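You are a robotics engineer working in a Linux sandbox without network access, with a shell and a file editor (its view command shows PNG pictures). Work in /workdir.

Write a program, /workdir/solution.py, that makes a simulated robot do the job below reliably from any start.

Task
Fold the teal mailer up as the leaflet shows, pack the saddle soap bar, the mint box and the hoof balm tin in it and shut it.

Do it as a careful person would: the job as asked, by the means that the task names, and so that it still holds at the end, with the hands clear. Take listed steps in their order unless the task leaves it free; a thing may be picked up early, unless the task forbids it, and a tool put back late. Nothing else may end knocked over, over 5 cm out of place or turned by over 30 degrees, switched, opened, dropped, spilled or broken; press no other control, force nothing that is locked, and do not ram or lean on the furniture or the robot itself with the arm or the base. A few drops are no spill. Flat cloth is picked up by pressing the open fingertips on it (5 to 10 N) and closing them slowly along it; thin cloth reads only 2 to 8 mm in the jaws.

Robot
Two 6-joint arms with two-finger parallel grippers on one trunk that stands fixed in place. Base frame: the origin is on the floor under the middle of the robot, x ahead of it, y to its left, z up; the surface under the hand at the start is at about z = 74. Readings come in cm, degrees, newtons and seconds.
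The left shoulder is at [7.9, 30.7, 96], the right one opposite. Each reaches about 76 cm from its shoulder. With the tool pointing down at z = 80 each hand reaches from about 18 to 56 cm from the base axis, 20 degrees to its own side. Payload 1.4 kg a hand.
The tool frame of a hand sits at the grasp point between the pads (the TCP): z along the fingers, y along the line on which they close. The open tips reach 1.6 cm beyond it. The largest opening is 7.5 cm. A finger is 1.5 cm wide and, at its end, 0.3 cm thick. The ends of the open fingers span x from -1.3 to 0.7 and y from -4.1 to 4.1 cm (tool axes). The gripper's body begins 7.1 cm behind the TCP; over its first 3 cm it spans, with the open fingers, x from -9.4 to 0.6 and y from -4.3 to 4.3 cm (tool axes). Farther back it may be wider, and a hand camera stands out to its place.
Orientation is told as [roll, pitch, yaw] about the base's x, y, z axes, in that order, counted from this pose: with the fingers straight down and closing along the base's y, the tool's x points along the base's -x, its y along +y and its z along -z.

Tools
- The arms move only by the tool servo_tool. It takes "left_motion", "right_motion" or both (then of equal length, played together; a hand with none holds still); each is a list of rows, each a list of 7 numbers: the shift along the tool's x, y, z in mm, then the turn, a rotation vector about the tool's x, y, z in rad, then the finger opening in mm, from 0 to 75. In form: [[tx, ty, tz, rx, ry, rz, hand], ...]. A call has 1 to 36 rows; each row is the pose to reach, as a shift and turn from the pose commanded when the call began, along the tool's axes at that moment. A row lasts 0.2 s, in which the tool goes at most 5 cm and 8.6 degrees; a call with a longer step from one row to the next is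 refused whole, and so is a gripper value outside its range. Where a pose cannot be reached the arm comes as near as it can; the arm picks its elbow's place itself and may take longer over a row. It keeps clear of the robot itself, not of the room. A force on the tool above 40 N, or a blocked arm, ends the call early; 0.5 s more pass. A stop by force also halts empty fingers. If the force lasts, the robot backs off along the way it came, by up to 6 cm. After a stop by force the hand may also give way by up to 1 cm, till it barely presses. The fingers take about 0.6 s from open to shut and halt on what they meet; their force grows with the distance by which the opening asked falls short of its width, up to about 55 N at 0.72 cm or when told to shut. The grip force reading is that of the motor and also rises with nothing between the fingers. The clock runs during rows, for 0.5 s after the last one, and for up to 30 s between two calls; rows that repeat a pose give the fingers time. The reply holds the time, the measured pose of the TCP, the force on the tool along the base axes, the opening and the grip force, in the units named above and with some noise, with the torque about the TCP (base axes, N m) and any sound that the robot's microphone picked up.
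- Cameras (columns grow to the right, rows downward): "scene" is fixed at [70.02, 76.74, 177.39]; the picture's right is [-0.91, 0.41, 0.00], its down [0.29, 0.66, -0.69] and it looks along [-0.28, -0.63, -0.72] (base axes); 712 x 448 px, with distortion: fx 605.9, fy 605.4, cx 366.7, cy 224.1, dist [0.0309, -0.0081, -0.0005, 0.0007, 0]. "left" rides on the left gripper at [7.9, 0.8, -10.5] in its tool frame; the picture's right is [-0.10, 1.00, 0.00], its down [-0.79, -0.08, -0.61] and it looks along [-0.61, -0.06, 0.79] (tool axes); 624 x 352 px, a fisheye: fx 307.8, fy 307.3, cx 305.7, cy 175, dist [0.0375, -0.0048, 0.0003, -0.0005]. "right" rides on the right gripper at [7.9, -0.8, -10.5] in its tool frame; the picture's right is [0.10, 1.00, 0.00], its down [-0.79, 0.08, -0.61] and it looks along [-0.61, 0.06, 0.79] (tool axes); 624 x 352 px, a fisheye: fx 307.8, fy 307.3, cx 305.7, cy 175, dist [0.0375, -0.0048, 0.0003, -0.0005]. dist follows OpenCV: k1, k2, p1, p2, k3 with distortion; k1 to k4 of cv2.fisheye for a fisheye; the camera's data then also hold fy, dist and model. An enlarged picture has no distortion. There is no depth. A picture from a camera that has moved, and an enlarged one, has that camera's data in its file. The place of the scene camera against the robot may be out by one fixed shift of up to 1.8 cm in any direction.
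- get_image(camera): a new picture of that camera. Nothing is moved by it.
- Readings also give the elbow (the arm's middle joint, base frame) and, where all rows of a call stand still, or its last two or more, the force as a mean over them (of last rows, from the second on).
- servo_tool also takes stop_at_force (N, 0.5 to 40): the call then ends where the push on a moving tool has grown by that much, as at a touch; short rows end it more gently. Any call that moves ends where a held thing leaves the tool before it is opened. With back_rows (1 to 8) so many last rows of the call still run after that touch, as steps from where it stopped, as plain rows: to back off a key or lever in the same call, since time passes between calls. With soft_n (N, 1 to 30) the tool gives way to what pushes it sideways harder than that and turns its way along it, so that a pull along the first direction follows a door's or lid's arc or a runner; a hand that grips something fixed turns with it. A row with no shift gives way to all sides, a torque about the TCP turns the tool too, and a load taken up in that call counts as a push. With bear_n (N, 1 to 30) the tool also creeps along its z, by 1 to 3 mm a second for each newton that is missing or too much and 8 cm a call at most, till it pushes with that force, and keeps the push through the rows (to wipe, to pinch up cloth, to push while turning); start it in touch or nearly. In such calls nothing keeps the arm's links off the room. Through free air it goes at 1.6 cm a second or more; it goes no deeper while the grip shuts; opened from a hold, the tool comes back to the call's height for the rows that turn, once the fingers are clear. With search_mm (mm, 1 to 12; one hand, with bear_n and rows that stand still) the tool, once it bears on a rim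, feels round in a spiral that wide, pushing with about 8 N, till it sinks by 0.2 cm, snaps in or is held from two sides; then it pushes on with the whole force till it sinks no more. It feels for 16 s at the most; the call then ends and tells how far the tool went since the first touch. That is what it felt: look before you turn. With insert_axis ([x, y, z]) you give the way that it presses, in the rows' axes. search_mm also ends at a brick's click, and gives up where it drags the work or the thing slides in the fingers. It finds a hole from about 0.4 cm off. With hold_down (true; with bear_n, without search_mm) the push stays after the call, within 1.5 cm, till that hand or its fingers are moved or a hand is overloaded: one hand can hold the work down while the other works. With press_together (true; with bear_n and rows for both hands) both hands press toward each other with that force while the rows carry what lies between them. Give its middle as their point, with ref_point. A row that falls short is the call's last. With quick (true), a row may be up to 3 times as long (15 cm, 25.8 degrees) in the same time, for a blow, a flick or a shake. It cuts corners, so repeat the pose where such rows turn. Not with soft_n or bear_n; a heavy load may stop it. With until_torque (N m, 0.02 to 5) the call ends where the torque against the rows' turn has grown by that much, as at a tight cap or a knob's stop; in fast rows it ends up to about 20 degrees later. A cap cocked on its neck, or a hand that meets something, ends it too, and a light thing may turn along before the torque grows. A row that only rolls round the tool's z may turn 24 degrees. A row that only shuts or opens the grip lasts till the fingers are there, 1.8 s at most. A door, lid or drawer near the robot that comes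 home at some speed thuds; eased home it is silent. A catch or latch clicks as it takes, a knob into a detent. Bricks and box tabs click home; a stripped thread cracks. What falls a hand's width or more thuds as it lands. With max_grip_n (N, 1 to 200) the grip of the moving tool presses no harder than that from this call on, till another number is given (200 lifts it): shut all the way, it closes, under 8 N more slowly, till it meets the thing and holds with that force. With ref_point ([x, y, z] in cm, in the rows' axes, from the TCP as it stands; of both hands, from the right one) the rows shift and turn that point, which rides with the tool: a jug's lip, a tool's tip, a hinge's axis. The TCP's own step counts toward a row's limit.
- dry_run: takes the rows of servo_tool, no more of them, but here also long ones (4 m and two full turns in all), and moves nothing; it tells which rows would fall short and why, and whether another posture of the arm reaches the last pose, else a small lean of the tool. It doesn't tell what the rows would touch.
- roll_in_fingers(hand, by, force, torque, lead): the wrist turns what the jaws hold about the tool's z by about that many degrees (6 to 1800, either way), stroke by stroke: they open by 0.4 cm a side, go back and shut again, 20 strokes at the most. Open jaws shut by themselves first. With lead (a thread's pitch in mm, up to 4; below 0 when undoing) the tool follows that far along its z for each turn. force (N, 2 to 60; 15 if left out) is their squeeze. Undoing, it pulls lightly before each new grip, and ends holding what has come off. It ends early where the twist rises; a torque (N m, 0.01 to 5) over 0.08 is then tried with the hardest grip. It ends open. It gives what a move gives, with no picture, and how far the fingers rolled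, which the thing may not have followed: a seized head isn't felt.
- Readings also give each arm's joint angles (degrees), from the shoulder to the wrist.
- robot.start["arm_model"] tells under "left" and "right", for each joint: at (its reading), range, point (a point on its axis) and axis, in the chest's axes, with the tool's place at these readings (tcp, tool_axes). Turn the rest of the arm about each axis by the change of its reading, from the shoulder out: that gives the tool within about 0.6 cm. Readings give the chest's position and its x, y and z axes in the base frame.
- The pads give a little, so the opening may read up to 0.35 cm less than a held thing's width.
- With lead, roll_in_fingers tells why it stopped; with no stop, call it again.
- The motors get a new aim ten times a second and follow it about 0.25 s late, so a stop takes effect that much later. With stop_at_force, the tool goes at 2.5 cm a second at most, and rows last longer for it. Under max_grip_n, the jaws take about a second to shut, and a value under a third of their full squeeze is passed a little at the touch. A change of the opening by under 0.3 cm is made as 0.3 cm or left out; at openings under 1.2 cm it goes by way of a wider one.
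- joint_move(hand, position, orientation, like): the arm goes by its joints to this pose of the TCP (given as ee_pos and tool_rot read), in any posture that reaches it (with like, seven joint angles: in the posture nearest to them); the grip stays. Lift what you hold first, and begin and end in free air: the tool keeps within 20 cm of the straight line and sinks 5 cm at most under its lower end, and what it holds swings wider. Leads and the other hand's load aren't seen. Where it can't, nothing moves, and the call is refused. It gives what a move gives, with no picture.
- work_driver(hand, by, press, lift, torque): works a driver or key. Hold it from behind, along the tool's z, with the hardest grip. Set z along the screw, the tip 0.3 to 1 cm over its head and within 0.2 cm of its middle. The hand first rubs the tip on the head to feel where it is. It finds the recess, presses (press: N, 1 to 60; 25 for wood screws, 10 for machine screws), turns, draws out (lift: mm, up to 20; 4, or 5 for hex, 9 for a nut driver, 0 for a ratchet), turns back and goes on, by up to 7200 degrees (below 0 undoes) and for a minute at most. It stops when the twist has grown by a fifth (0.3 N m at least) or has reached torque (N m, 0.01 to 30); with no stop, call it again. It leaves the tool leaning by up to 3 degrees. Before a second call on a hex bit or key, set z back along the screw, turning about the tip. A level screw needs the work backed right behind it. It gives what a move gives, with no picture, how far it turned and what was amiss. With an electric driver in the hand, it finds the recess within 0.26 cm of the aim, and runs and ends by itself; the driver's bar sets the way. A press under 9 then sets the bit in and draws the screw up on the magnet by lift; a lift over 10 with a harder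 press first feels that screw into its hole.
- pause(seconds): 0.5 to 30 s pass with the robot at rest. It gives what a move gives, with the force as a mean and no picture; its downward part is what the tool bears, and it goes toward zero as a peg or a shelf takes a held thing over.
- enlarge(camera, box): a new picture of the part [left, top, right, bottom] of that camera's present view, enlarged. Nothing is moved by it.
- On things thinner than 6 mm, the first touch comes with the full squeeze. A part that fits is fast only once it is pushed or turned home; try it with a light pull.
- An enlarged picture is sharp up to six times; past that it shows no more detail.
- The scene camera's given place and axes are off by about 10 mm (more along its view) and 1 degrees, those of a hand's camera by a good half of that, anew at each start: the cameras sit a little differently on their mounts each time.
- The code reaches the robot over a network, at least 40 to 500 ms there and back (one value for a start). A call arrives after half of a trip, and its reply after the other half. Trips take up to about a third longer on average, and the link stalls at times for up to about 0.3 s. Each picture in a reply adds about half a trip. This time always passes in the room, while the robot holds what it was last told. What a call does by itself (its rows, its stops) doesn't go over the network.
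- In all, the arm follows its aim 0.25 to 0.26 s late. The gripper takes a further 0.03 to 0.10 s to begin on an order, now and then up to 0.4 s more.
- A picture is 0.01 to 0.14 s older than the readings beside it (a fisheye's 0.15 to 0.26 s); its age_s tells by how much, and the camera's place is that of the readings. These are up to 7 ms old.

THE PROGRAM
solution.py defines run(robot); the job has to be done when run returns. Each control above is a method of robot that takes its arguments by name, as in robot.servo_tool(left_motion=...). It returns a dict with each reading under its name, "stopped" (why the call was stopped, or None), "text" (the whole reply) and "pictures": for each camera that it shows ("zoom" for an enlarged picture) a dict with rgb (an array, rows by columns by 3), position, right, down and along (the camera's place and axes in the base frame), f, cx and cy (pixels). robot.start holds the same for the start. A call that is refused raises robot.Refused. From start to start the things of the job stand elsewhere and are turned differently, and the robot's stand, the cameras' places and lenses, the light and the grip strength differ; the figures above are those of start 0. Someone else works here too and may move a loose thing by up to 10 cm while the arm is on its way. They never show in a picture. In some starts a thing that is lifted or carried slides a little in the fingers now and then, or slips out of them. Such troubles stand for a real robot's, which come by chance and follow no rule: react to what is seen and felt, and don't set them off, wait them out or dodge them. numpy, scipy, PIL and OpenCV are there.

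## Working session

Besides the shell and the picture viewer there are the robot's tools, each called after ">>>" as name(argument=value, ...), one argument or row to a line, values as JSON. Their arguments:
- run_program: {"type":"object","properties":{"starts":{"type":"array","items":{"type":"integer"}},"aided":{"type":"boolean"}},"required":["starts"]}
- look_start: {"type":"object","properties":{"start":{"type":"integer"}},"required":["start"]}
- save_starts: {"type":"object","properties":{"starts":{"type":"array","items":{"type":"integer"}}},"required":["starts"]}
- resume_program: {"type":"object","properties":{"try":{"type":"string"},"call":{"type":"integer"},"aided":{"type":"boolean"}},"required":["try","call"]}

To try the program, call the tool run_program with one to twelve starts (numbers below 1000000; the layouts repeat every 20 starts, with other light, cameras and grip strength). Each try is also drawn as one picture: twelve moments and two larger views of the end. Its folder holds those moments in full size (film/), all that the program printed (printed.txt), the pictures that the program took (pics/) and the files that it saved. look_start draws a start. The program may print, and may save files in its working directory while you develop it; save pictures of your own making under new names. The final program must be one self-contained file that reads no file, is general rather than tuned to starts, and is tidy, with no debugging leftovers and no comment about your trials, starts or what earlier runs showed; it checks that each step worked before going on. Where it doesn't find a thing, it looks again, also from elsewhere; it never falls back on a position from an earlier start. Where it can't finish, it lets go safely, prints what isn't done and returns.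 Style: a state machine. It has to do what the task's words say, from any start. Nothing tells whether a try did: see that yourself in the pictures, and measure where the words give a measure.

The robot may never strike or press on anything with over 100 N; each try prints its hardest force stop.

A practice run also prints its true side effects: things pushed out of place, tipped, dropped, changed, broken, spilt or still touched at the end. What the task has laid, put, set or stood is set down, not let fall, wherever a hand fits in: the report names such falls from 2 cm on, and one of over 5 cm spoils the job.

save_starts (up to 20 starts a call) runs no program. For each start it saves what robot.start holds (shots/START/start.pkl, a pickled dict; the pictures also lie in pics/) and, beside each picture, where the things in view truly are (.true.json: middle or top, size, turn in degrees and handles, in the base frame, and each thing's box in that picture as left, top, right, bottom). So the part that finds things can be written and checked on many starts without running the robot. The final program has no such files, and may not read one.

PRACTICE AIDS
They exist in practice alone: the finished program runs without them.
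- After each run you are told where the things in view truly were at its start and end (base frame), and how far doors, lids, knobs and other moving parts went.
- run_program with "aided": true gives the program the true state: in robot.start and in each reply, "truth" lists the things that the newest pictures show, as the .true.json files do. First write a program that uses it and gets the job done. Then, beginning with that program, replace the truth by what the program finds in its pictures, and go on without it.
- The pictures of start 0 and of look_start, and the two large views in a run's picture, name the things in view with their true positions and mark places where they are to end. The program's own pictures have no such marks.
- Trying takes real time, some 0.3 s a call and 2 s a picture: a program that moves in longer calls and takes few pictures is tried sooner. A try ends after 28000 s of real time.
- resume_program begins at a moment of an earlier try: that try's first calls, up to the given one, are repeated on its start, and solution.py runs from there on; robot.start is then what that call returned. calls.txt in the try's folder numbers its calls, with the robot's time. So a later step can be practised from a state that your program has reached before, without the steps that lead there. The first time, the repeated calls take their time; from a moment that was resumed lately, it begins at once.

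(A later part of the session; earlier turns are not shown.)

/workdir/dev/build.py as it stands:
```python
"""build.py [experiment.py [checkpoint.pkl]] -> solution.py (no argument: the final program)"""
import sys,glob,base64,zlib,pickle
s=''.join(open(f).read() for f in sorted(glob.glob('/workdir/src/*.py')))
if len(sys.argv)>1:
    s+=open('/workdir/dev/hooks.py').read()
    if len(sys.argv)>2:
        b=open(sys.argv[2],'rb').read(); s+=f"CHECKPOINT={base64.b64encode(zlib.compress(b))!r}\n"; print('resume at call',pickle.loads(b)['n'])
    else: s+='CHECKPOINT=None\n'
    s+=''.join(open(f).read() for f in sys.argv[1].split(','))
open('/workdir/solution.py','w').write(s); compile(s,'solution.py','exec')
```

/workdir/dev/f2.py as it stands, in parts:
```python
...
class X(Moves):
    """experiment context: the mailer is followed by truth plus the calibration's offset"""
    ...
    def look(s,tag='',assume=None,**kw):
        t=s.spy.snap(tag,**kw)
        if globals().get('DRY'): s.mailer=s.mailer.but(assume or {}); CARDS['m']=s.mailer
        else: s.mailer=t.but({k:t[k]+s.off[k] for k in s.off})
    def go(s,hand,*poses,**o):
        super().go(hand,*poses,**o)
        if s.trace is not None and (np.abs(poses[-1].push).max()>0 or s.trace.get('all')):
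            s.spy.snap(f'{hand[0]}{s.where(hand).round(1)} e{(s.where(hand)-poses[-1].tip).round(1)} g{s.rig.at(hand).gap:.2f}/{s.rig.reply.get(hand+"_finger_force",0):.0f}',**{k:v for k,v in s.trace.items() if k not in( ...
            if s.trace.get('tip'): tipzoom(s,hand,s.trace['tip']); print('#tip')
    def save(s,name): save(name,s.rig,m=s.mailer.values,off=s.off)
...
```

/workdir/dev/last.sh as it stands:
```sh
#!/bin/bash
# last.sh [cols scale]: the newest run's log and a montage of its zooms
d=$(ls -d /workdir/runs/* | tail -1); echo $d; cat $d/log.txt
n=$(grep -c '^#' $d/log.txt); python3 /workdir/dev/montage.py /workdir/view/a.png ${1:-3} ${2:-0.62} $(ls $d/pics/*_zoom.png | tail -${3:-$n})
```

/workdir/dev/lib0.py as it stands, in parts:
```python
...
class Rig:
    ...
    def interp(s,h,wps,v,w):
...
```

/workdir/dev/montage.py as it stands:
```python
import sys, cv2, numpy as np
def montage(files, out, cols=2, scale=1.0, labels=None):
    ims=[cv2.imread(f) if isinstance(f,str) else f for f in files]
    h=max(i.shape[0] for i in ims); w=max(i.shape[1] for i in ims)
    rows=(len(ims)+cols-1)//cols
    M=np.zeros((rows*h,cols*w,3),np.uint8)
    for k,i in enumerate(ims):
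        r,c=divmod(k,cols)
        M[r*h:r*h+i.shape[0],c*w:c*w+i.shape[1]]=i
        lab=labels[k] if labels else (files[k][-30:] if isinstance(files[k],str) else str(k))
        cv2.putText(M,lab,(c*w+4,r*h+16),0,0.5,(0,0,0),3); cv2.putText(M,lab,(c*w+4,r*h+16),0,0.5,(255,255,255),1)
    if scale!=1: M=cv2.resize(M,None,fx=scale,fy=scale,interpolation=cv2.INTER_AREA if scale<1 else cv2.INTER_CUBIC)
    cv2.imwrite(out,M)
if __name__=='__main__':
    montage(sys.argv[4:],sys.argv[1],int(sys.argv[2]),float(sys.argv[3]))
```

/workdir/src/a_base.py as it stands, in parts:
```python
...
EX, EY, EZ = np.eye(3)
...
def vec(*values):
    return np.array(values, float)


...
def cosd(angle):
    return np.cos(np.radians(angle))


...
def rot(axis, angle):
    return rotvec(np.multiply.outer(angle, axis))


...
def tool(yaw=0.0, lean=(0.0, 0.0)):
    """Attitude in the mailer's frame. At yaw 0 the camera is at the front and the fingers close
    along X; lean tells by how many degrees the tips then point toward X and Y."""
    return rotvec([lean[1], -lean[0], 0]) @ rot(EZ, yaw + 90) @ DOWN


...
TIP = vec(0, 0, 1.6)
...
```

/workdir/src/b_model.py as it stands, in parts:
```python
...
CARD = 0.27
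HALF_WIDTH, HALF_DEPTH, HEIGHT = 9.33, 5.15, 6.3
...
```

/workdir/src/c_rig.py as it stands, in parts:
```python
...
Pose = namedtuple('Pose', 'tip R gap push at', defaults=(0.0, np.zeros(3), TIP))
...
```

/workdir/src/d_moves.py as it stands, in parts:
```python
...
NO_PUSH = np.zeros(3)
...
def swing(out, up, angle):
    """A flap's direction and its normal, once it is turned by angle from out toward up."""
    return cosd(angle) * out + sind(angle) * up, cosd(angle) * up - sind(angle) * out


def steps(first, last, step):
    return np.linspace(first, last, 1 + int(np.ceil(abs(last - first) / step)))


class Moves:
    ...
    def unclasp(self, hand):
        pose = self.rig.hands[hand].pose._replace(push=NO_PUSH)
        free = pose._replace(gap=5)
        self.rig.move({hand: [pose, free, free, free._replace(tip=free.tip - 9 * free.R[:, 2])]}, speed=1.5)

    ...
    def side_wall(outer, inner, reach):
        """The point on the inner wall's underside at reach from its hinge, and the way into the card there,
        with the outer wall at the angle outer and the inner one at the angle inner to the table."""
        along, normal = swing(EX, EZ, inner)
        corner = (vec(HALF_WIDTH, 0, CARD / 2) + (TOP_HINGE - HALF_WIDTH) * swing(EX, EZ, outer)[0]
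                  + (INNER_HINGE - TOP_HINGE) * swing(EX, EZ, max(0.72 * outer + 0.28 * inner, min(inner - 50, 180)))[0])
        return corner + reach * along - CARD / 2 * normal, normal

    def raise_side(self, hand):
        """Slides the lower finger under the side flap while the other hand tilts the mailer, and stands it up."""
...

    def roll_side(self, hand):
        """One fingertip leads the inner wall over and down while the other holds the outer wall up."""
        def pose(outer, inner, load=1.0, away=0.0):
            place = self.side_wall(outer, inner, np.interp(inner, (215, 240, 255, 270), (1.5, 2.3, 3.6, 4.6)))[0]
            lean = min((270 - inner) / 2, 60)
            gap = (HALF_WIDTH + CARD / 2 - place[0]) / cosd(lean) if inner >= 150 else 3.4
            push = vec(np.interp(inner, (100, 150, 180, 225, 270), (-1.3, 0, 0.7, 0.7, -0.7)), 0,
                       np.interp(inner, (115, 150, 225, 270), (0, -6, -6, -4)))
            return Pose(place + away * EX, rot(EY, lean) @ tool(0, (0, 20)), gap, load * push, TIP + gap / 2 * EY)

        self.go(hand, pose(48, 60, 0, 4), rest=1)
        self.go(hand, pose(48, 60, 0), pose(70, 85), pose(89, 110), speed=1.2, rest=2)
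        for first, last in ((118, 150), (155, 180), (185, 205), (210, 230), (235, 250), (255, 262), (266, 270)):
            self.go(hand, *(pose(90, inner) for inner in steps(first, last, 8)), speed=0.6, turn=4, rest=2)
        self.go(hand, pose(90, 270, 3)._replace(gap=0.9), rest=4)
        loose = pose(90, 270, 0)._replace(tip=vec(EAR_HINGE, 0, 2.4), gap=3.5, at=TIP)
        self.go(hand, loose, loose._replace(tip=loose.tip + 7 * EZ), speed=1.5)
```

View /workdir/view/b.png

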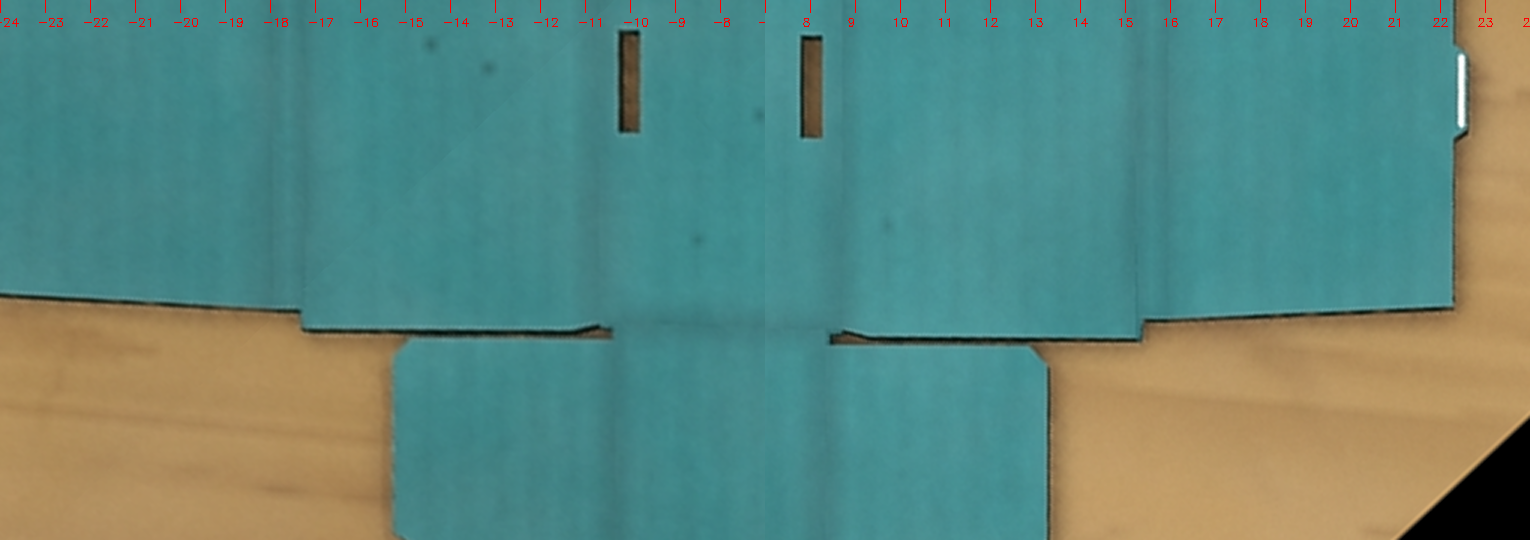

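>>> resume_program(
  try="060_start7",
  call=147,
  aided=true,
)

```text
start 7: the program ran to its end; ended at 387 s after 23 calls; force stops 0; side effects: prize box front is still touched; picture: runs/061_start7/film.png
truly, at the start (base frame, cm): teal mailer middle [38.3, -1.0, 74.1], turned -90.0 degrees; saddle soap bar middle [64.7, 21.2, 74.9], turned -48.0 degrees; teal mailer inside top [38.7, -1.0, 74.3], turned -90.0 degrees; mint box middle [52.5, 30.1, 74.8], turned 78.0 degrees; hoof balm tin middle [36.5, -51.7, 74.9], turned 162.0 degrees; teal mailer right front ear middle [30.0, -12.2, 74.1], turned to -0.0 degrees (shut 90.0, open 0.0); teal mailer right outer wall middle [38.2, -13.5, 74.1], turned to -0.0 degrees (shut 90.0, open 0.0); teal mailer right wall top middle [38.2, -17.0, 74.1], turned to -0.0 degrees (shut 90.0, open 0.0); teal mailer left front ear middle [30.2, 10.3, 74.1], turned to -0.0 degrees (shut 90.0, open 0.0); teal mailer front wall middle [30.0, -1.0, 74.1], turned to 0.0 degrees (shut 90.0, open 0.0); teal mailer right inner wall middle [38.2, -20.4, 74.1], turned to -0.0 degrees (shut 90.0, open 0.0); teal mailer left outer wall middle [38.3, 11.5, 74.1], turned to -0.0 degrees (shut 90.0, open 0.0); teal mailer left wall top middle [38.3, 15.0, 74.1], turned to -0.0 degrees (shut 90.0, open 0.0); teal mailer left inner wall middle [38.4, 18.4, 74.1], turned to -0.0 degrees (shut 90.0, open 0.0); teal mailer right back ear middle [46.4, -12.3, 74.1], turned to 0.0 degrees (shut 90.0, open 0.0); teal mailer left back ear middle [46.5, 10.2, 74.1], turned to 0.0 degrees (shut 90.0, open 0.0)
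truly, at the end (base frame, cm): teal mailer middle [38.5, -0.5, 74.2], turned -91.0 degrees; saddle soap bar middle [64.7, 21.2, 74.9], turned -48.0 degrees; teal mailer inside top [38.9, -0.6, 74.3], turned -91.0 degrees; mint box middle [52.5, 30.1, 74.8], turned 78.0 degrees; hoof balm tin middle [36.5, -51.7, 74.9], turned 162.0 degrees; teal mailer left front ear middle [35.8, 8.5, 77.2], turned to 89.3 degrees (shut 90.0, open 0.0); teal mailer right inner wall middle [38.2, -11.0, 81.5], turned to 35.5 degrees (shut 90.0, open 0.0); teal mailer front wall middle [33.3, -0.4, 77.3], turned to 90.0 degrees (shut 90.0, open 0.0); teal mailer right wall top middle [38.1, -13.6, 79.4], turned to 58.3 degrees (shut 90.0, open 0.0); teal mailer left back ear middle [41.8, 8.2, 77.3], turned to 95.1 degrees (shut 90.0, open 0.0); teal mailer left outer wall middle [38.8, 12.0, 74.2], turned to 0.8 degrees (shut 90.0, open 0.0); teal mailer right front ear middle [35.3, -9.5, 77.2], turned to 89.2 degrees (shut 90.0, open 0.0); teal mailer right back ear middle [41.3, -9.6, 77.3], turned to 89.0 degrees (shut 90.0, open 0.0); teal mailer right outer wall middle [38.2, -11.8, 76.6], turned to 51.7 degrees (shut 90.0, open 0.0); teal mailer right lid wing middle [46.9, -11.2, 84.4], turned to 11.9 degrees (shut 90.0, open 0.0); teal mailer left wall top middle [38.9, 15.4, 74.2], turned to 0.2 degrees (shut 90.0, open 0.0)
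truly, parts that move: teal mailer right front ear turns from 90 (shut) to 0 (open) degrees: -0 at the start, -14 to 168.2 on the way, 89.2 at the end; teal mailer right outer wall turns from 90 (shut) to 0 (open) degrees: -0 at the start, -0 to 90.6 on the way, 51.7 at the end; teal mailer right wall top turns from 90 (shut) to 0 (open) degrees: -0 at the start, -0 to 98.9 on the way, 58.3 at the end; teal mailer left front ear turns from 90 (shut) to 0 (open) degrees: -0 at the start, -0 to 89.3 on the way, 89.3 at the end; teal mailer front wall turns from 90 (shut) to 0 (open) degrees: 0 at the start, 0 to 92.7 on the way, 90 at the end; teal mailer right inner wall turns from 90 (shut) to 0 (open) degrees: -0 at the start, -0 to 62.6 on the way, 35.5 at the end; teal mailer left outer wall turns from 90 (shut) to 0 (open) degrees: -0 at the start, -0 to 4.7 on the way, 0.8 at the end; teal mailer left wall top turns from 90 (shut) to 0 (open) degrees: -0 at the start, -0 to 0.2 on the way, 0.2 at the end
```

```bash
cd /workdir && dev/last.sh 5 0.42
```

```text
/workdir/runs/061_start7
#148 t354  M(38.5,-0.5,-92) tilt0 front=90 back=86 lid~-38 lfe=89 lbe=95 lo=1 rfe~98 rbe=90 rw=12 ro=47 rt=3 ri=1 ? lid,tuck
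#152 t364 235 M(38.5,-0.5,-92) tilt0 front=90 back=86 lid~-38 lfe=89 lbe=95 lo=1 rfe=97 rbe=93 rw=12 ro=90 rt=99 ri=37 ? lid,tuck
saved near call 152
#154 t366 r[7.6 0.3 4.1] e[-0.   0.3  0.6] g1.89/2 M(38.5,-0.5,-92) tilt0 front=90 back=86 lid~-38 lfe=89 lbe=95 lo=1 rfe=94 rbe=92 rw=12 ro=90 rt=99 ri=60 ? lid,tuck
#156 t368 r[8.4 0.2 3.8] e[-0.6  0.2  0.9] g1.92/5 M(38.5,-0.5,-92) tilt0 front=90 back=86 lid~-38 lfe=89 lbe=95 lo=1 rfe=94 rbe=92 rw=12 ro=90 rt=99 ri=60 ? lid,tuck
#158 t371 r[8.5 0.3 3.8] e[-0.5  0.3  0.9] g1.86/12 M(38.5,-0.5,-92) tilt0 front=90 back=86 lid~-38 lfe=89 lbe=95 lo=1 rfe=94 rbe=91 rw=12 ro=90 rt=98 ri=61 ? lid,tuck
#160 t373 r[8.5 0.2 3.7] e[-0.5  0.2  0.8] g1.86/12 M(38.5,-0.5,-92) tilt0 front=90 back=86 lid~-38 lfe=89 lbe=95 lo=1 rfe=94 rbe=90 rw=12 ro=90 rt=98 ri=61 ? lid,tuck
#162 t376 r[8.6 0.1 3.5] e[-0.4  0.1  0.6] g1.89/15 M(38.5,-0.5,-92) tilt0 front=90 back=86 lid~-38 lfe=89 lbe=95 lo=1 rfe=93 rbe=90 rw=12 ro=90 rt=98 ri=61 ? lid,tuck
#164 t378 r[ 8.7 -0.4  2. ] e[-0.3 -0.4 -0.9] g2.28/14 M(38.5,-0.5,-92) tilt0 front=90 back=86 lid~-38 lfe=89 lbe=95 lo=1 rfe=93 rbe=90 rw=12 ro=90 rt=98 ri=62 ? lid,tuck
#166 t382 r[8.4 0.3 2.7] e[-0.6  0.3 -0.2] g2.25/14 M(38.5,-0.5,-92) tilt0 front=90 back=86 lid~-38 lfe=89 lbe=95 lo=1 rfe=92 rbe=89 rw=12 ro=90 rt=98 ri=63 ? lid,tuck
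saved pinched call 166
#168 t384 r[8.3 0.2 2.7] e[-0.7  0.2 -0.2] g3.54/0 M(38.5,-0.5,-92) tilt0 front=90 back=86 lid~-38 lfe=89 lbe=95 lo=1 rfe=89 rbe=89 rw=12 ro=89 rt=97 ri=56 ? lid,tuck
#170 t387 r[ 8.8  0.1 10. ] e[-0.2  0.1  0.1] g3.54/0 M(38.5,-0.5,-91) tilt0 front=90 back~86 lid~-38 lfe=89 lbe=95 lo=1 rfe=89 rbe=89 rw=12 ro=52 rt=58 ri=36 ? back,lid,tuck
[]
```

View /workdir/view/a.png

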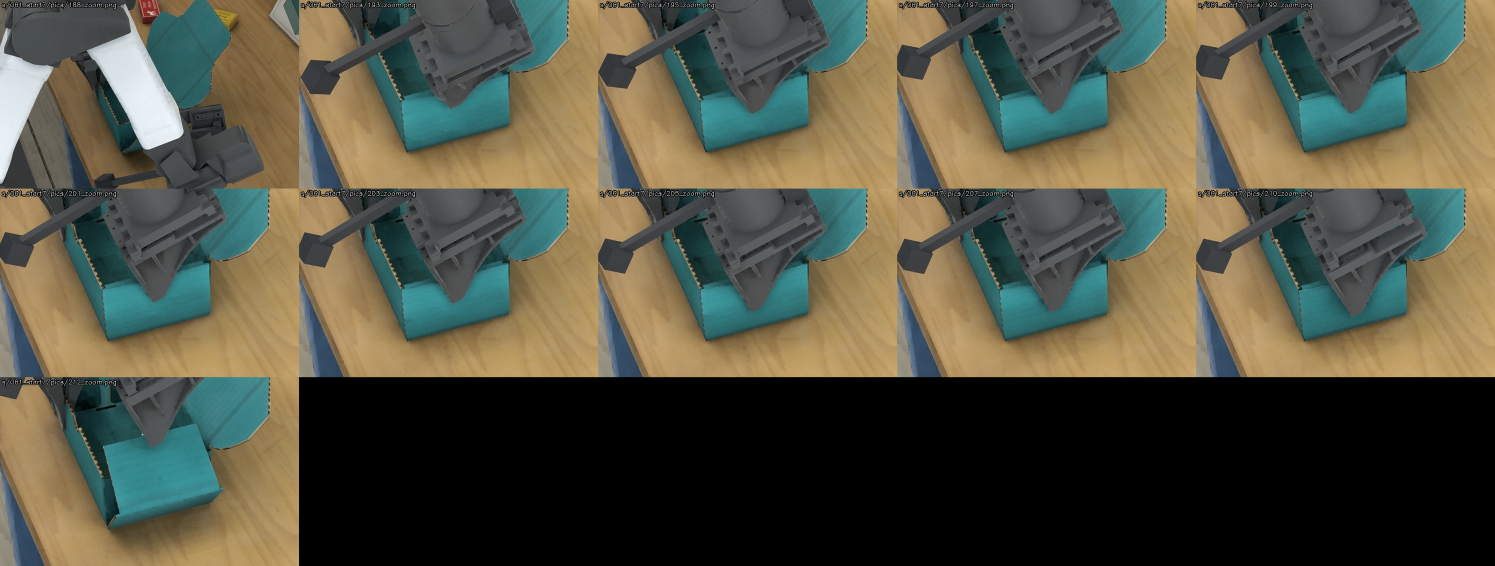

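```bash
cd /workdir
cat > dev/g33.py <<'E'
def pinch(x, inner, s, lean, squeeze=0.0, push=NO_PUSH):
    place = x.side_wall(90, inner, s)[0]; u=swing(EX,EZ,lean)[0]
    out=HALF_WIDTH+CARD/2
    gap=max((vec(out,0,6.45)-place)@u,(out-place[0])/cosd(lean))
    R=rot(EY,-lean)@tool(0,(0,20))
    return Pose(place+gap/2*u,R,max(gap-squeeze,0),push,TIP)
@logged
def run(robot):
    x=X(robot); x.look(); h='right'; tr=dict(at=(7,0,4),half=9); P=lambda *a,**k:pinch(x,*a,**k)
    x.trace=dict(all=1,**tr)
    x.go(h,P(238,3,-8),P(240,4,5),P(243,4.6,18),speed=0.6,turn=4,rest=2)
    x.go(h,P(250,4.6,18),P(258,4.6,18,0.2,-3*EZ),speed=0.4,rest=3)
    x.go(h,P(270,4.6,18,0.2,-3*EZ),speed=0.4,rest=3)
    x.go(h,P(270,4.6,9,0.2,-6*EZ),speed=0.4,rest=3)
    x.go(h,P(270,4.6,0,0.2,-10*EZ),speed=0.4,rest=3); x.save('pinched')
    x.go(h,P(270,4.6,0,0.2,-22*EZ),speed=0.4,rest=3)
    end=P(270,4.6,0)
    x.go(h, end, rest=1)
    x.go(h, end._replace(gap=3.5), rest=3)
    x.go(h, end._replace(gap=3.5,tip=end.tip+7*EZ), rest=3)
    print(x.rig.sounds)
E
python3 dev/build.py dev/f2.py,dev/g33.py runs/061_start7/ck_near.pkl && python3 dev/dry.py
```

```text
resume at call 152
time 19
okrun:950 hands -0.8@10/13 wrist/wrist; aims -0.5@10/13 wrist/wrist
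run:951 hands -0.6@0/7 wrist/wrist; aims 0.8@0/7 wrist/wrist
run:952 hands 0.2@0/5 wrist/wrist; aims 1.5@0/5 wrist/wrist
run:953 hands 1.7@0/5 wrist/wrist
```

>>> resume_program(
  try="061_start7",
  call=152,
  aided=true,
)

```text
start 7: the program ran to its end; ended at 393 s after 21 calls; force stops 0; side effects: prize box front is still touched; picture: runs/062_start7/film.png
truly, at the start (base frame, cm): teal mailer middle [38.3, -1.0, 74.1], turned -90.0 degrees; saddle soap bar middle [64.7, 21.2, 74.9], turned -48.0 degrees; teal mailer inside top [38.7, -1.0, 74.3], turned -90.0 degrees; mint box middle [52.5, 30.1, 74.8], turned 78.0 degrees; hoof balm tin middle [36.5, -51.7, 74.9], turned 162.0 degrees; teal mailer right front ear middle [30.0, -12.2, 74.1], turned to -0.0 degrees (shut 90.0, open 0.0); teal mailer right outer wall middle [38.2, -13.5, 74.1], turned to -0.0 degrees (shut 90.0, open 0.0); teal mailer right wall top middle [38.2, -17.0, 74.1], turned to -0.0 degrees (shut 90.0, open 0.0); teal mailer left front ear middle [30.2, 10.3, 74.1], turned to -0.0 degrees (shut 90.0, open 0.0); teal mailer front wall middle [30.0, -1.0, 74.1], turned to 0.0 degrees (shut 90.0, open 0.0); teal mailer right inner wall middle [38.2, -20.4, 74.1], turned to -0.0 degrees (shut 90.0, open 0.0); teal mailer left outer wall middle [38.3, 11.5, 74.1], turned to -0.0 degrees (shut 90.0, open 0.0); teal mailer left wall top middle [38.3, 15.0, 74.1], turned to -0.0 degrees (shut 90.0, open 0.0); teal mailer left inner wall middle [38.4, 18.4, 74.1], turned to -0.0 degrees (shut 90.0, open 0.0); teal mailer right back ear middle [46.4, -12.3, 74.1], turned to 0.0 degrees (shut 90.0, open 0.0); teal mailer left back ear middle [46.5, 10.2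, 74.1], turned to 0.0 degrees (shut 90.0, open 0.0)
truly, at the end (base frame, cm): teal mailer middle [38.5, -0.5, 74.2], turned -91.0 degrees; saddle soap bar middle [64.7, 21.2, 74.9], turned -48.0 degrees; teal mailer inside top [38.9, -0.5, 74.3], turned -91.0 degrees; mint box middle [52.5, 30.1, 74.8], turned 78.0 degrees; hoof balm tin middle [36.5, -51.7, 74.9], turned 162.0 degrees; teal mailer left front ear middle [35.8, 8.6, 77.1], turned to 89.3 degrees (shut 90.0, open 0.0); teal mailer right wall top middle [38.3, -9.6, 80.5], turned to 82.2 degrees (shut 90.0, open 0.0); teal mailer front wall middle [33.4, -0.4, 77.3], turned to 90.2 degrees (shut 90.0, open 0.0); teal mailer right inner wall middle [38.3, -9.2, 77.5], turned to 97.1 degrees (shut 90.0, open 0.0); teal mailer right outer wall middle [38.3, -9.9, 77.3], turned to 89.6 degrees (shut 90.0, open 0.0); teal mailer right front ear middle [35.4, -9.5, 77.1], turned to 89.5 degrees (shut 90.0, open 0.0); teal mailer right back ear middle [41.3, -9.6, 77.2], turned to 89.4 degrees (shut 90.0, open 0.0); teal mailer left back ear middle [41.7, 8.2, 77.2], turned to 95.1 degrees (shut 90.0, open 0.0); teal mailer left outer wall middle [38.8, 12.0, 74.2], turned to 0.8 degrees (shut 90.0, open 0.0); teal mailer right lid wing middle [46.5, -11.2, 84.5], turned to 11.9 degrees (shut 90.0, open 0.0); teal mailer left wall top middle [38.9, 15.4, 74.2], turned to 0.2 degrees (shut 90.0, open 0.0)
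truly, parts that move: teal mailer right front ear turns from 90 (shut) to 0 (open) degrees: -0 at the start, -0 to 97.6 on the way, 89.5 at the end; teal mailer right outer wall turns from 90 (shut) to 0 (open) degrees: -0 at the start, -0 to 90.5 on the way, 89.6 at the end; teal mailer right wall top turns from 90 (shut) to 0 (open) degrees: -0 at the start, -0 to 98.8 on the way, 82.2 at the end; teal mailer left front ear turns from 90 (shut) to 0 (open) degrees: -0 at the start, -0 to 89.3 on the way, 89.3 at the end; teal mailer front wall turns from 90 (shut) to 0 (open) degrees: 0 at the start, 0 to 90.2 on the way, 90.2 at the end; teal mailer right inner wall turns from 90 (shut) to 0 (open) degrees: -0 at the start, -0 to 107 on the way, 97.1 at the end; teal mailer left outer wall turns from 90 (shut) to 0 (open) degrees: -0 at the start, -0 to 0.8 on the way, 0.8 at the end; teal mailer left wall top turns from 90 (shut) to 0 (open) degrees: -0 at the start, -0 to 0.2 on the way, 0.2 at the end
```

```bash
cd /workdir && dev/last.sh 5 0.42
```

```text
/workdir/runs/062_start7
#153 t364  M(38.5,-0.5,-92) tilt0 front=90 back=86 lid~-38 lfe=89 lbe=95 lo=1 rfe=97 rbe=93 rw=12 ro=90 rt=99 ri=37 ? lid,tuck
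#155 t368 r[7.9 0.4 3.5] e[-0.5  0.4  0.5] g4.11/1 M(38.5,-0.5,-92) tilt0 front=90 back=86 lid~-38 lfe=89 lbe=95 lo=1 rfe=95 rbe=92 rw=12 ro=90 rt=99 ri=48 ? lid,tuck
#157 t371 r[8.6 0.4 3.5] e[-0.5  0.4  1. ] g2.91/13 M(38.5,-0.5,-91) tilt0 front=90 back=86 lid~-38 lfe=89 lbe=95 lo=1 rfe=95 rbe=93 rw=12 ro=90 rt=92 ri=70 ? lid,tuck
   ! 158 stopped in row 3 (right hand): the held thing left the tool; the commanded pose is now the measured one ['stopped in row 3 (right hand): the held thing left the tool; the commanded pose is now the measured one']
#160 t375 r[9.2 0.4 3. ] e[-0.5  0.4  0.8] g2.22/0 M(38.5,-0.5,-91) tilt0 front=90 back=86 lid~-38 lfe=89 lbe=95 lo=1 rfe=90 rbe=90 rw=12 ro=90 rt=70 ri=107 ? lid,tuck
   ! 161 stopped in row 5 (right hand): the held thing left the tool; the commanded pose is now the measured one ['stopped in row 5 (right hand): the held thing left the tool; the commanded pose is now the measured one']
#163 t379 r[ 9.  -0.   2.2] e[-0.4 -0.   0.3] g1.47/0 M(38.5,-0.5,-91) tilt0 front=90 back=86 lid~-38 lfe=89 lbe=95 lo=1 rfe=90 rbe=90 rw=12 ro=90 rt=80 ri=100 ? lid,tuck
   ! 164 None ['heard: click']
#165 t381 r[8.9 0.  2. ] e[-0.1  0.   0.2] g0.93/13 M(38.5,-0.5,-91) tilt0 front=90 back=88 lid~-38 lfe=89 lbe=95 lo=1 rfe=90 rbe=90 rw=12 ro=90 rt=80 ri=100 ? lid,tuck
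saved pinched call 165
#167 t384 r[ 9.1 -0.2  1.7] e[ 0.1 -0.2 -0.1] g0.93/14 M(38.5,-0.5,-91) tilt0 front=90 back=88 lid~-38 lfe=89 lbe=95 lo=1 rfe=90 rbe=90 rw=12 ro=90 rt=81 ri=99 ? lid,tuck
#169 t387 r[ 8.9 -0.6  1.4] e[-0.1 -0.6 -0.4] g0.99/0 M(38.5,-0.5,-91) tilt0 front=90 back=88 lid~-38 lfe=89 lbe=95 lo=1 rfe=90 rbe=90 rw=12 ro=90 rt=82 ri=98 ? lid,tuck
#171 t390 r[ 8.9 -0.6  1.5] e[-0.1 -0.6 -0.4] g3.48/0 M(38.5,-0.5,-91) tilt0 front=90 back=88 lid~-38 lfe=89 lbe=95 lo=1 rfe=90 rbe=89 rw=12 ro=90 rt=82 ri=97 ? lid,tuck
#173 t392 r[ 8.8 -0.3  8.9] e[-0.2 -0.3  0.1] g3.48/0 M(38.5,-0.5,-91) tilt0 front=90 back~88 lid~-38 lfe=89 lbe=95 lo=1 rfe=90 rbe=89 rw=12 ro=90 rt=82 ri=97 ? back,lid,tuck
['heard: click']
```

View /workdir/view/a.png

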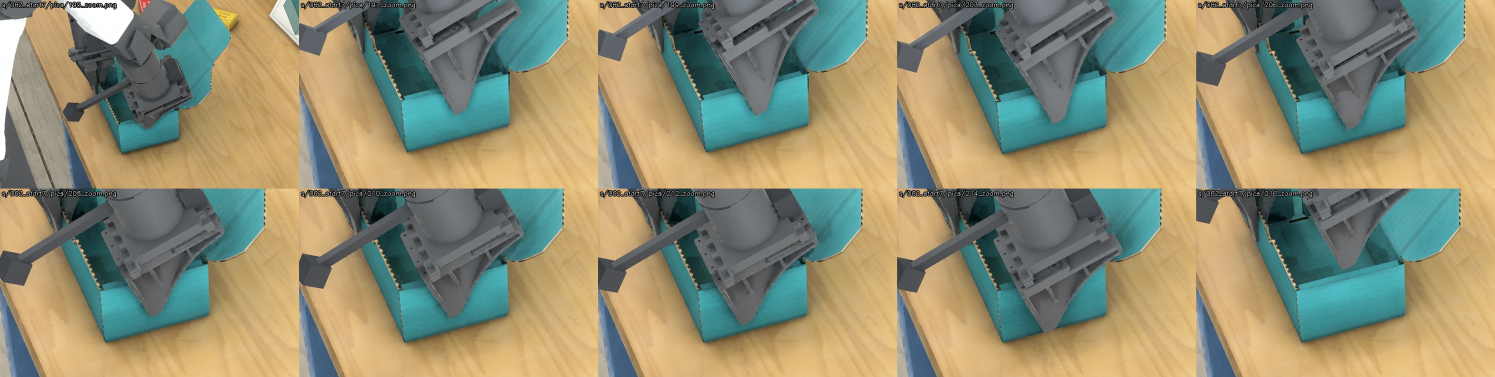

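```bash
cd /workdir
python3 - <<'E'
s=open('src/d_moves.py').read()
i=s.index("    def roll_side(self, hand):")
s=s[:i]+'''    def roll_side(self, hand):
        """One fingertip leads the inner wall over and down while the other holds the outer wall up."""
        def pose(outer, inner, load=1.0, away=0.0):
            place = self.side_wall(outer, inner, np.interp(inner, (215, 240), (1.5, 2.3)))[0]
            lean = min((270 - inner) / 2, 60)
            gap = (HALF_WIDTH + CARD / 2 - place[0]) / cosd(lean) if inner >= 150 else 3.4
            push = vec(np.interp(inner, (100, 150, 180, 225), (-1.3, 0, 0.7, 0.7)), 0,
                       np.interp(inner, (115, 150, 225, 245), (0, -6, -6, 0)))
            return Pose(place + away * EX, rot(EY, lean) @ tool(0, (0, 20)), gap, load * push, TIP + gap / 2 * EY)

        self.go(hand, pose(48, 60, 0, 4), rest=1)
        self.go(hand, pose(48, 60, 0), pose(70, 85), pose(89, 110), speed=1.2, rest=2)
        self.go(hand, *(pose(90, inner) for inner in steps(118, 235, 8)), speed=0.6, turn=4, rest=1)

    def pinch_side(self, inner, lean, reach=4.6, squeeze=0.0, press=0.0):
        """The side wall between the fingers, with the inner fingertip low and the outer finger on its ridge."""
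        place, across = self.side_wall(90, inner, reach)[0], swing(EX, EZ, lean)[0]
        ridge = vec(HALF_WIDTH + CARD / 2, 0, HEIGHT + CARD / 2)
        gap = max((ridge - place) @ across, (ridge - place)[0] / cosd(lean))
        return Pose(place + gap / 2 * across, rot(EY, -lean) @ tool(0, (0, 20)), gap - squeeze, -press * EZ)

    def lock_side(self, hand, lean=16):
        """Lifts the inner wall's tab along the floor as the jaws close, then draws it down into its slot.
        Tells whether it clicked; the hand stays, and holds the mailer by this wall."""
        clicks = len(self.rig.sounds)
        self.go(hand, self.pinch_side(238, -8, 3), self.pinch_side(240, 5, 4), self.pinch_side(243, lean),
                speed=0.6, turn=4, rest=1)
        self.go(hand, self.pinch_side(250, lean), *(self.pinch_side(inner, lean, squeeze=0.2, press=3) for inner in (258, 270)),
                speed=0.4, rest=2)
        self.go(hand, self.pinch_side(270, 0, squeeze=0.2, press=11), turn=3, rest=4)
        return len(self.rig.sounds) > clicks
'''
open('src/d_moves.py','w').write(s)
E
cat > dev/g34.py <<'E'
@logged
def run(robot):
    x=X(robot); tr=dict(at=(-5,3,4),half=15); x.look()
    x.unclasp('left'); x.go('left',Pose(vec(22,-3,11),tool(0,(-45,15)),7.5)); x.look('free',**tr)
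    x.trace=tr; x.raise_side('left'); x.look('',{'left outer':47,'left top':5,'left inner':5},**tr); x.trace=dict(at=(-7,0,4),half=12)
    x.roll_side('left'); print(x.lock_side('left')); x.trace=None; x.look('',{'left outer':90,'left top':90,'left inner':90},**tr)
    x.save('sides')
    x.unclasp('left'); x.go('left',Pose(vec(22,-3,14),tool(0,(-25,15)),5)); x.look('',**tr)
E
python3 dev/build.py dev/f2.py,dev/g34.py runs/062_start7/ck_pinched.pkl && CARDS='lid,tuck,right wing,left wing,back' python3 dev/dry.py
```

```text
resume at call 165
time 50
oklock_side:864 hands -2.1@9/11 wrist/wrist; aims -2.7@9/11 wrist/wrist
lock_side:866 hands -1.9@0/8 wrist/wrist; aims -1.4@0/8 wrist/wrist
lock_side:868 hands 0.1@0/10 wrist/wrist; aims 0.5@0/10 wrist/wrist
```

```bash
cd /workdir && cat dev/body.py
```

```text
# collision cloud of an arm: x,y,z,radius,part
PART=['tip','finger','body','motor','camera','wrist','arm']
_HC={}
def hand_cloud(gap,side,fine=False):
    key=(round(gap,1),side,fine)
    if key in _HC: return _HC[key]
    P=[]; s1,s2=(.4,.5) if fine else (.9,1.3)
    for d in np.linspace(0,8.7,1+int(8.7/s1)):
        xf=np.interp(d,[0,2,4,6,7.5,8.7],[-.8,-1.6,-2.8,-5.3,-8.5,-9.4])
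        for x in np.linspace(xf,.6,2+int((.6-xf)/s2)):
            for s in (-1,1):
                for t in (0,.3+.22*d): P.append((x,s*min(gap/2+t,max(4.3,gap/2+.3+.22*min(d,6))),1.6-d,0,0 if d<(1.5 if fine else 3) else 1))
    for d in np.linspace(8.7,11.7,1+int(3/s2)):
        for x in np.linspace(-9.4,.6,1+int(10/s2)):
            for y in np.linspace(-4.3,4.3,1+int(8.6/s2)):
                if d<8.8 or x in(-9.4,.6) or abs(y)==4.3: P.append((x,y,1.6-d,0,2))
    for d in (14,15.5,17,18.2): P.append((-4.4,0,1.6-d,3.1,3))
    for t in np.linspace(0,1,10 if fine else 6): P.append((-1.5+9.4*t,-.8*side*t,-13.5+3*t,.6+1.2*(t==1),4))
    _HC[key]=np.array(P); return _HC[key]
def cloud(side,q,gap,fine=False):
    c=forward(side,q); H=hand_cloud(gap,side,fine); P=[np.c_[c.tcp+H[:,:3]@c.R.T,H[:,3:]]]; _,sh,el,kn,wr,_=c.origins; out=-side*c.axes[4]; ax=c.axes[3]
    P.append([(*wr,3.5,5),(*(wr+3*out),3.6,5),(*(wr+5.8*out),3.7,5),(*((wr+kn)/2+2.5*out),2.5,5),(*(wr+kn)/2,3,5),(*(kn+1.2*ax),3.5,5),(*(kn-1.2*ax),3.5,5)])
    P.append([(*(el+(kn-el)*t),3.8,6) for t in np.linspace(.1,.9,8)])
    return np.concatenate(P)
(033,034) PLATFORM keep-out really: x<17.3 for z<85 (camera centre x>=19.6 or z>=87.7), arm base columns r 6.5. A cut row ends the call and the commanded pose stays there -> rig must re-sync (plan: joint_move to standby after a Setback).
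(035) ears work (front 94, back 80). CREASES HAVE A FRICTION BAND ~16 deg wide: wall rests 76 from above, 60 from below; ear fold pushes the walls out -> re-push them after the last ear. Side scoop must be off the tab (Y=2.8).
(036) re-push of walls, side scoop (Y=2.8) and raise_side WORK (ck_raised 036 call 143). Ears do NOT stop the outer wall: roll needs ~zero net X force. Inner crease takes 90 first, then the top crease.
(037) roll with s=4 tracks well but ends top 53/inner 123, no click. Crease = plateau moment ~0.9 N cm/cm beyond 15 deg (weaker inner crease takes all). Top crease must be loaded on its own (tip near corner, slide down).
(038) s=1.5 roll: top reaches 64 then is blocked (ear corners, walls at 70-76 -> need walls >=82). Testing harder overbend of front/back walls.
(039) hard press on back wall: 8N 139, 15N 143, 23N 149, 31N 155 (ears bend out to -49, rest -32) -> wall rests 92. Front stroke needs >=5 N feed-forward (3 N failed). ck_back (039 call 94).
(040) DWELL matters: holding ~8 s adds +7.5 deg to rest. Front: 8 N at r 5.9 -> 146 -> rest 87 (ears -9); 16 N -> 161 -> rest 96 (ears -41).
(041) hold at X=16.5 failed (blank pivoted). Two-finger holds load one finger only unless tilt is right (tilt stiffness ~25-40 Nm/rad with stuck tips) -> design holds as SINGLE POINT with push line through it, or use big r (12) on the lid for low force.
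(042) J5 motor sticks out 9 cm from wrist (dev/body.py); any touch of wrist/forearm with the card = 'arm blocked' stop. Base hold is strong because card-table contact is at the panel corners (mu~0.37*N*10cm) even with a single finger.
(043) CLASP (pinch front wall, 18 N down) is a rock-solid hold for ears/scoop and keeps clear of the lid. ck_upright (043 call 124): front 89, back 92, right ears 97/94. Roll needs forward lean 35 to clear wing/lid.
(044) raise_side sweeps the raised wing (inner wall's path |Y|<4.83) and pushes the back wall out to 76-79; top crease then stops at 70-77, no click. Wing must be <=0 or back wall leaning out while the inner wall passes over.
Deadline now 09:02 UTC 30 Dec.
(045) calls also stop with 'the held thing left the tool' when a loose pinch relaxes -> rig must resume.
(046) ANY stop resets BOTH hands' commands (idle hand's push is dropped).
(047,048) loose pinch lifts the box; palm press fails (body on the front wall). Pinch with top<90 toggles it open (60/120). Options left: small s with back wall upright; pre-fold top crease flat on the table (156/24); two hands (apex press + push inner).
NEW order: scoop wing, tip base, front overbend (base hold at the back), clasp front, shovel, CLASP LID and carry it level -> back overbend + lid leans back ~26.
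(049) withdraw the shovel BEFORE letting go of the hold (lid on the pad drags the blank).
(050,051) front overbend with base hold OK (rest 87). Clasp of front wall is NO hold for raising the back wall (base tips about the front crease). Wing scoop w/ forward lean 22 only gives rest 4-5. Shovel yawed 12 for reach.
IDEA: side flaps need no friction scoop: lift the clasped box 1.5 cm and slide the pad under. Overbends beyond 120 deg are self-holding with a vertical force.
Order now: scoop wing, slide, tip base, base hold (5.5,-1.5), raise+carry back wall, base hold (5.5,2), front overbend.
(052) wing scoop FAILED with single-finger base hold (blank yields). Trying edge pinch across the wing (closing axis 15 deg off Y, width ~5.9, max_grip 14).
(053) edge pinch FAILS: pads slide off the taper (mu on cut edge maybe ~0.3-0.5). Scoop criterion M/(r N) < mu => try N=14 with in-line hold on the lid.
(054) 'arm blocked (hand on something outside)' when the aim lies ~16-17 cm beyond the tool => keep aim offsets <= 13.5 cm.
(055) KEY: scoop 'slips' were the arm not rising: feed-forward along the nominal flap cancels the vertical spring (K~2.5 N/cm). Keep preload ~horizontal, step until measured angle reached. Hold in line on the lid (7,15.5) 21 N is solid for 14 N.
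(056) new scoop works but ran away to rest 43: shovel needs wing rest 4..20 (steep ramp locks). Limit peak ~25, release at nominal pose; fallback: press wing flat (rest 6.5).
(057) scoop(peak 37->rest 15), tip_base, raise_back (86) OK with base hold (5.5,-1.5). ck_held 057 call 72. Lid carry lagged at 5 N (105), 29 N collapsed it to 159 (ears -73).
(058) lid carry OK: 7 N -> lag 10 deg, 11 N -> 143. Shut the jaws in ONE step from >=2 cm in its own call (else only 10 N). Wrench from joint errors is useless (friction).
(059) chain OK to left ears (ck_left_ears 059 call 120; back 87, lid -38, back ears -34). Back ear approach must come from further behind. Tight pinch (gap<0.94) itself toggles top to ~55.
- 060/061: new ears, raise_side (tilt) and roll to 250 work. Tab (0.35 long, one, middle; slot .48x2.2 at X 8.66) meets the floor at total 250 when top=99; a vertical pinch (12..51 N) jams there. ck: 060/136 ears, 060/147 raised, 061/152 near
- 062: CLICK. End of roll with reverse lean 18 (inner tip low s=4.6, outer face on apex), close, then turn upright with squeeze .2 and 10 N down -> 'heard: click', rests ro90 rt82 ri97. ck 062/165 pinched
```

```bash
cd /workdir && cat > dev/g34.py <<'E'
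@logged
def run(robot):
    x=X(robot); tr=dict(at=(-5,3,4),half=15); x.look()
    x.unclasp('left'); x.go('left',Pose(vec(22,-3,11),tool(0,(-45,15)),7.5)); x.look('free',**tr)
    x.trace=tr; x.raise_side('left'); x.look('',{'left outer':47,'left top':5,'left inner':5},**tr); x.trace=dict(at=(-7,0,4),half=12)
    x.roll_side('left'); x.unclasp('right'); x.go('right',Pose(vec(22,-3,14),tool(0,(-25,15)),5)); x.look('',**tr); x.save('near')
    print(x.lock_side('left')); x.trace=None; x.look('',{'left outer':90,'left top':90,'left inner':90},**tr)
    x.save('sides')
    x.unclasp('left'); x.go('left',Pose(vec(22,-3,14),tool(0,(-25,15)),5)); x.look('',**tr); x.save('box')
E
python3 dev/build.py dev/f2.py,dev/g34.py runs/062_start7/ck_pinched.pkl && CARDS='lid,tuck,right wing,left wing,back' python3 dev/dry.py
```

```text
resume at call 165
time 55
ok
```

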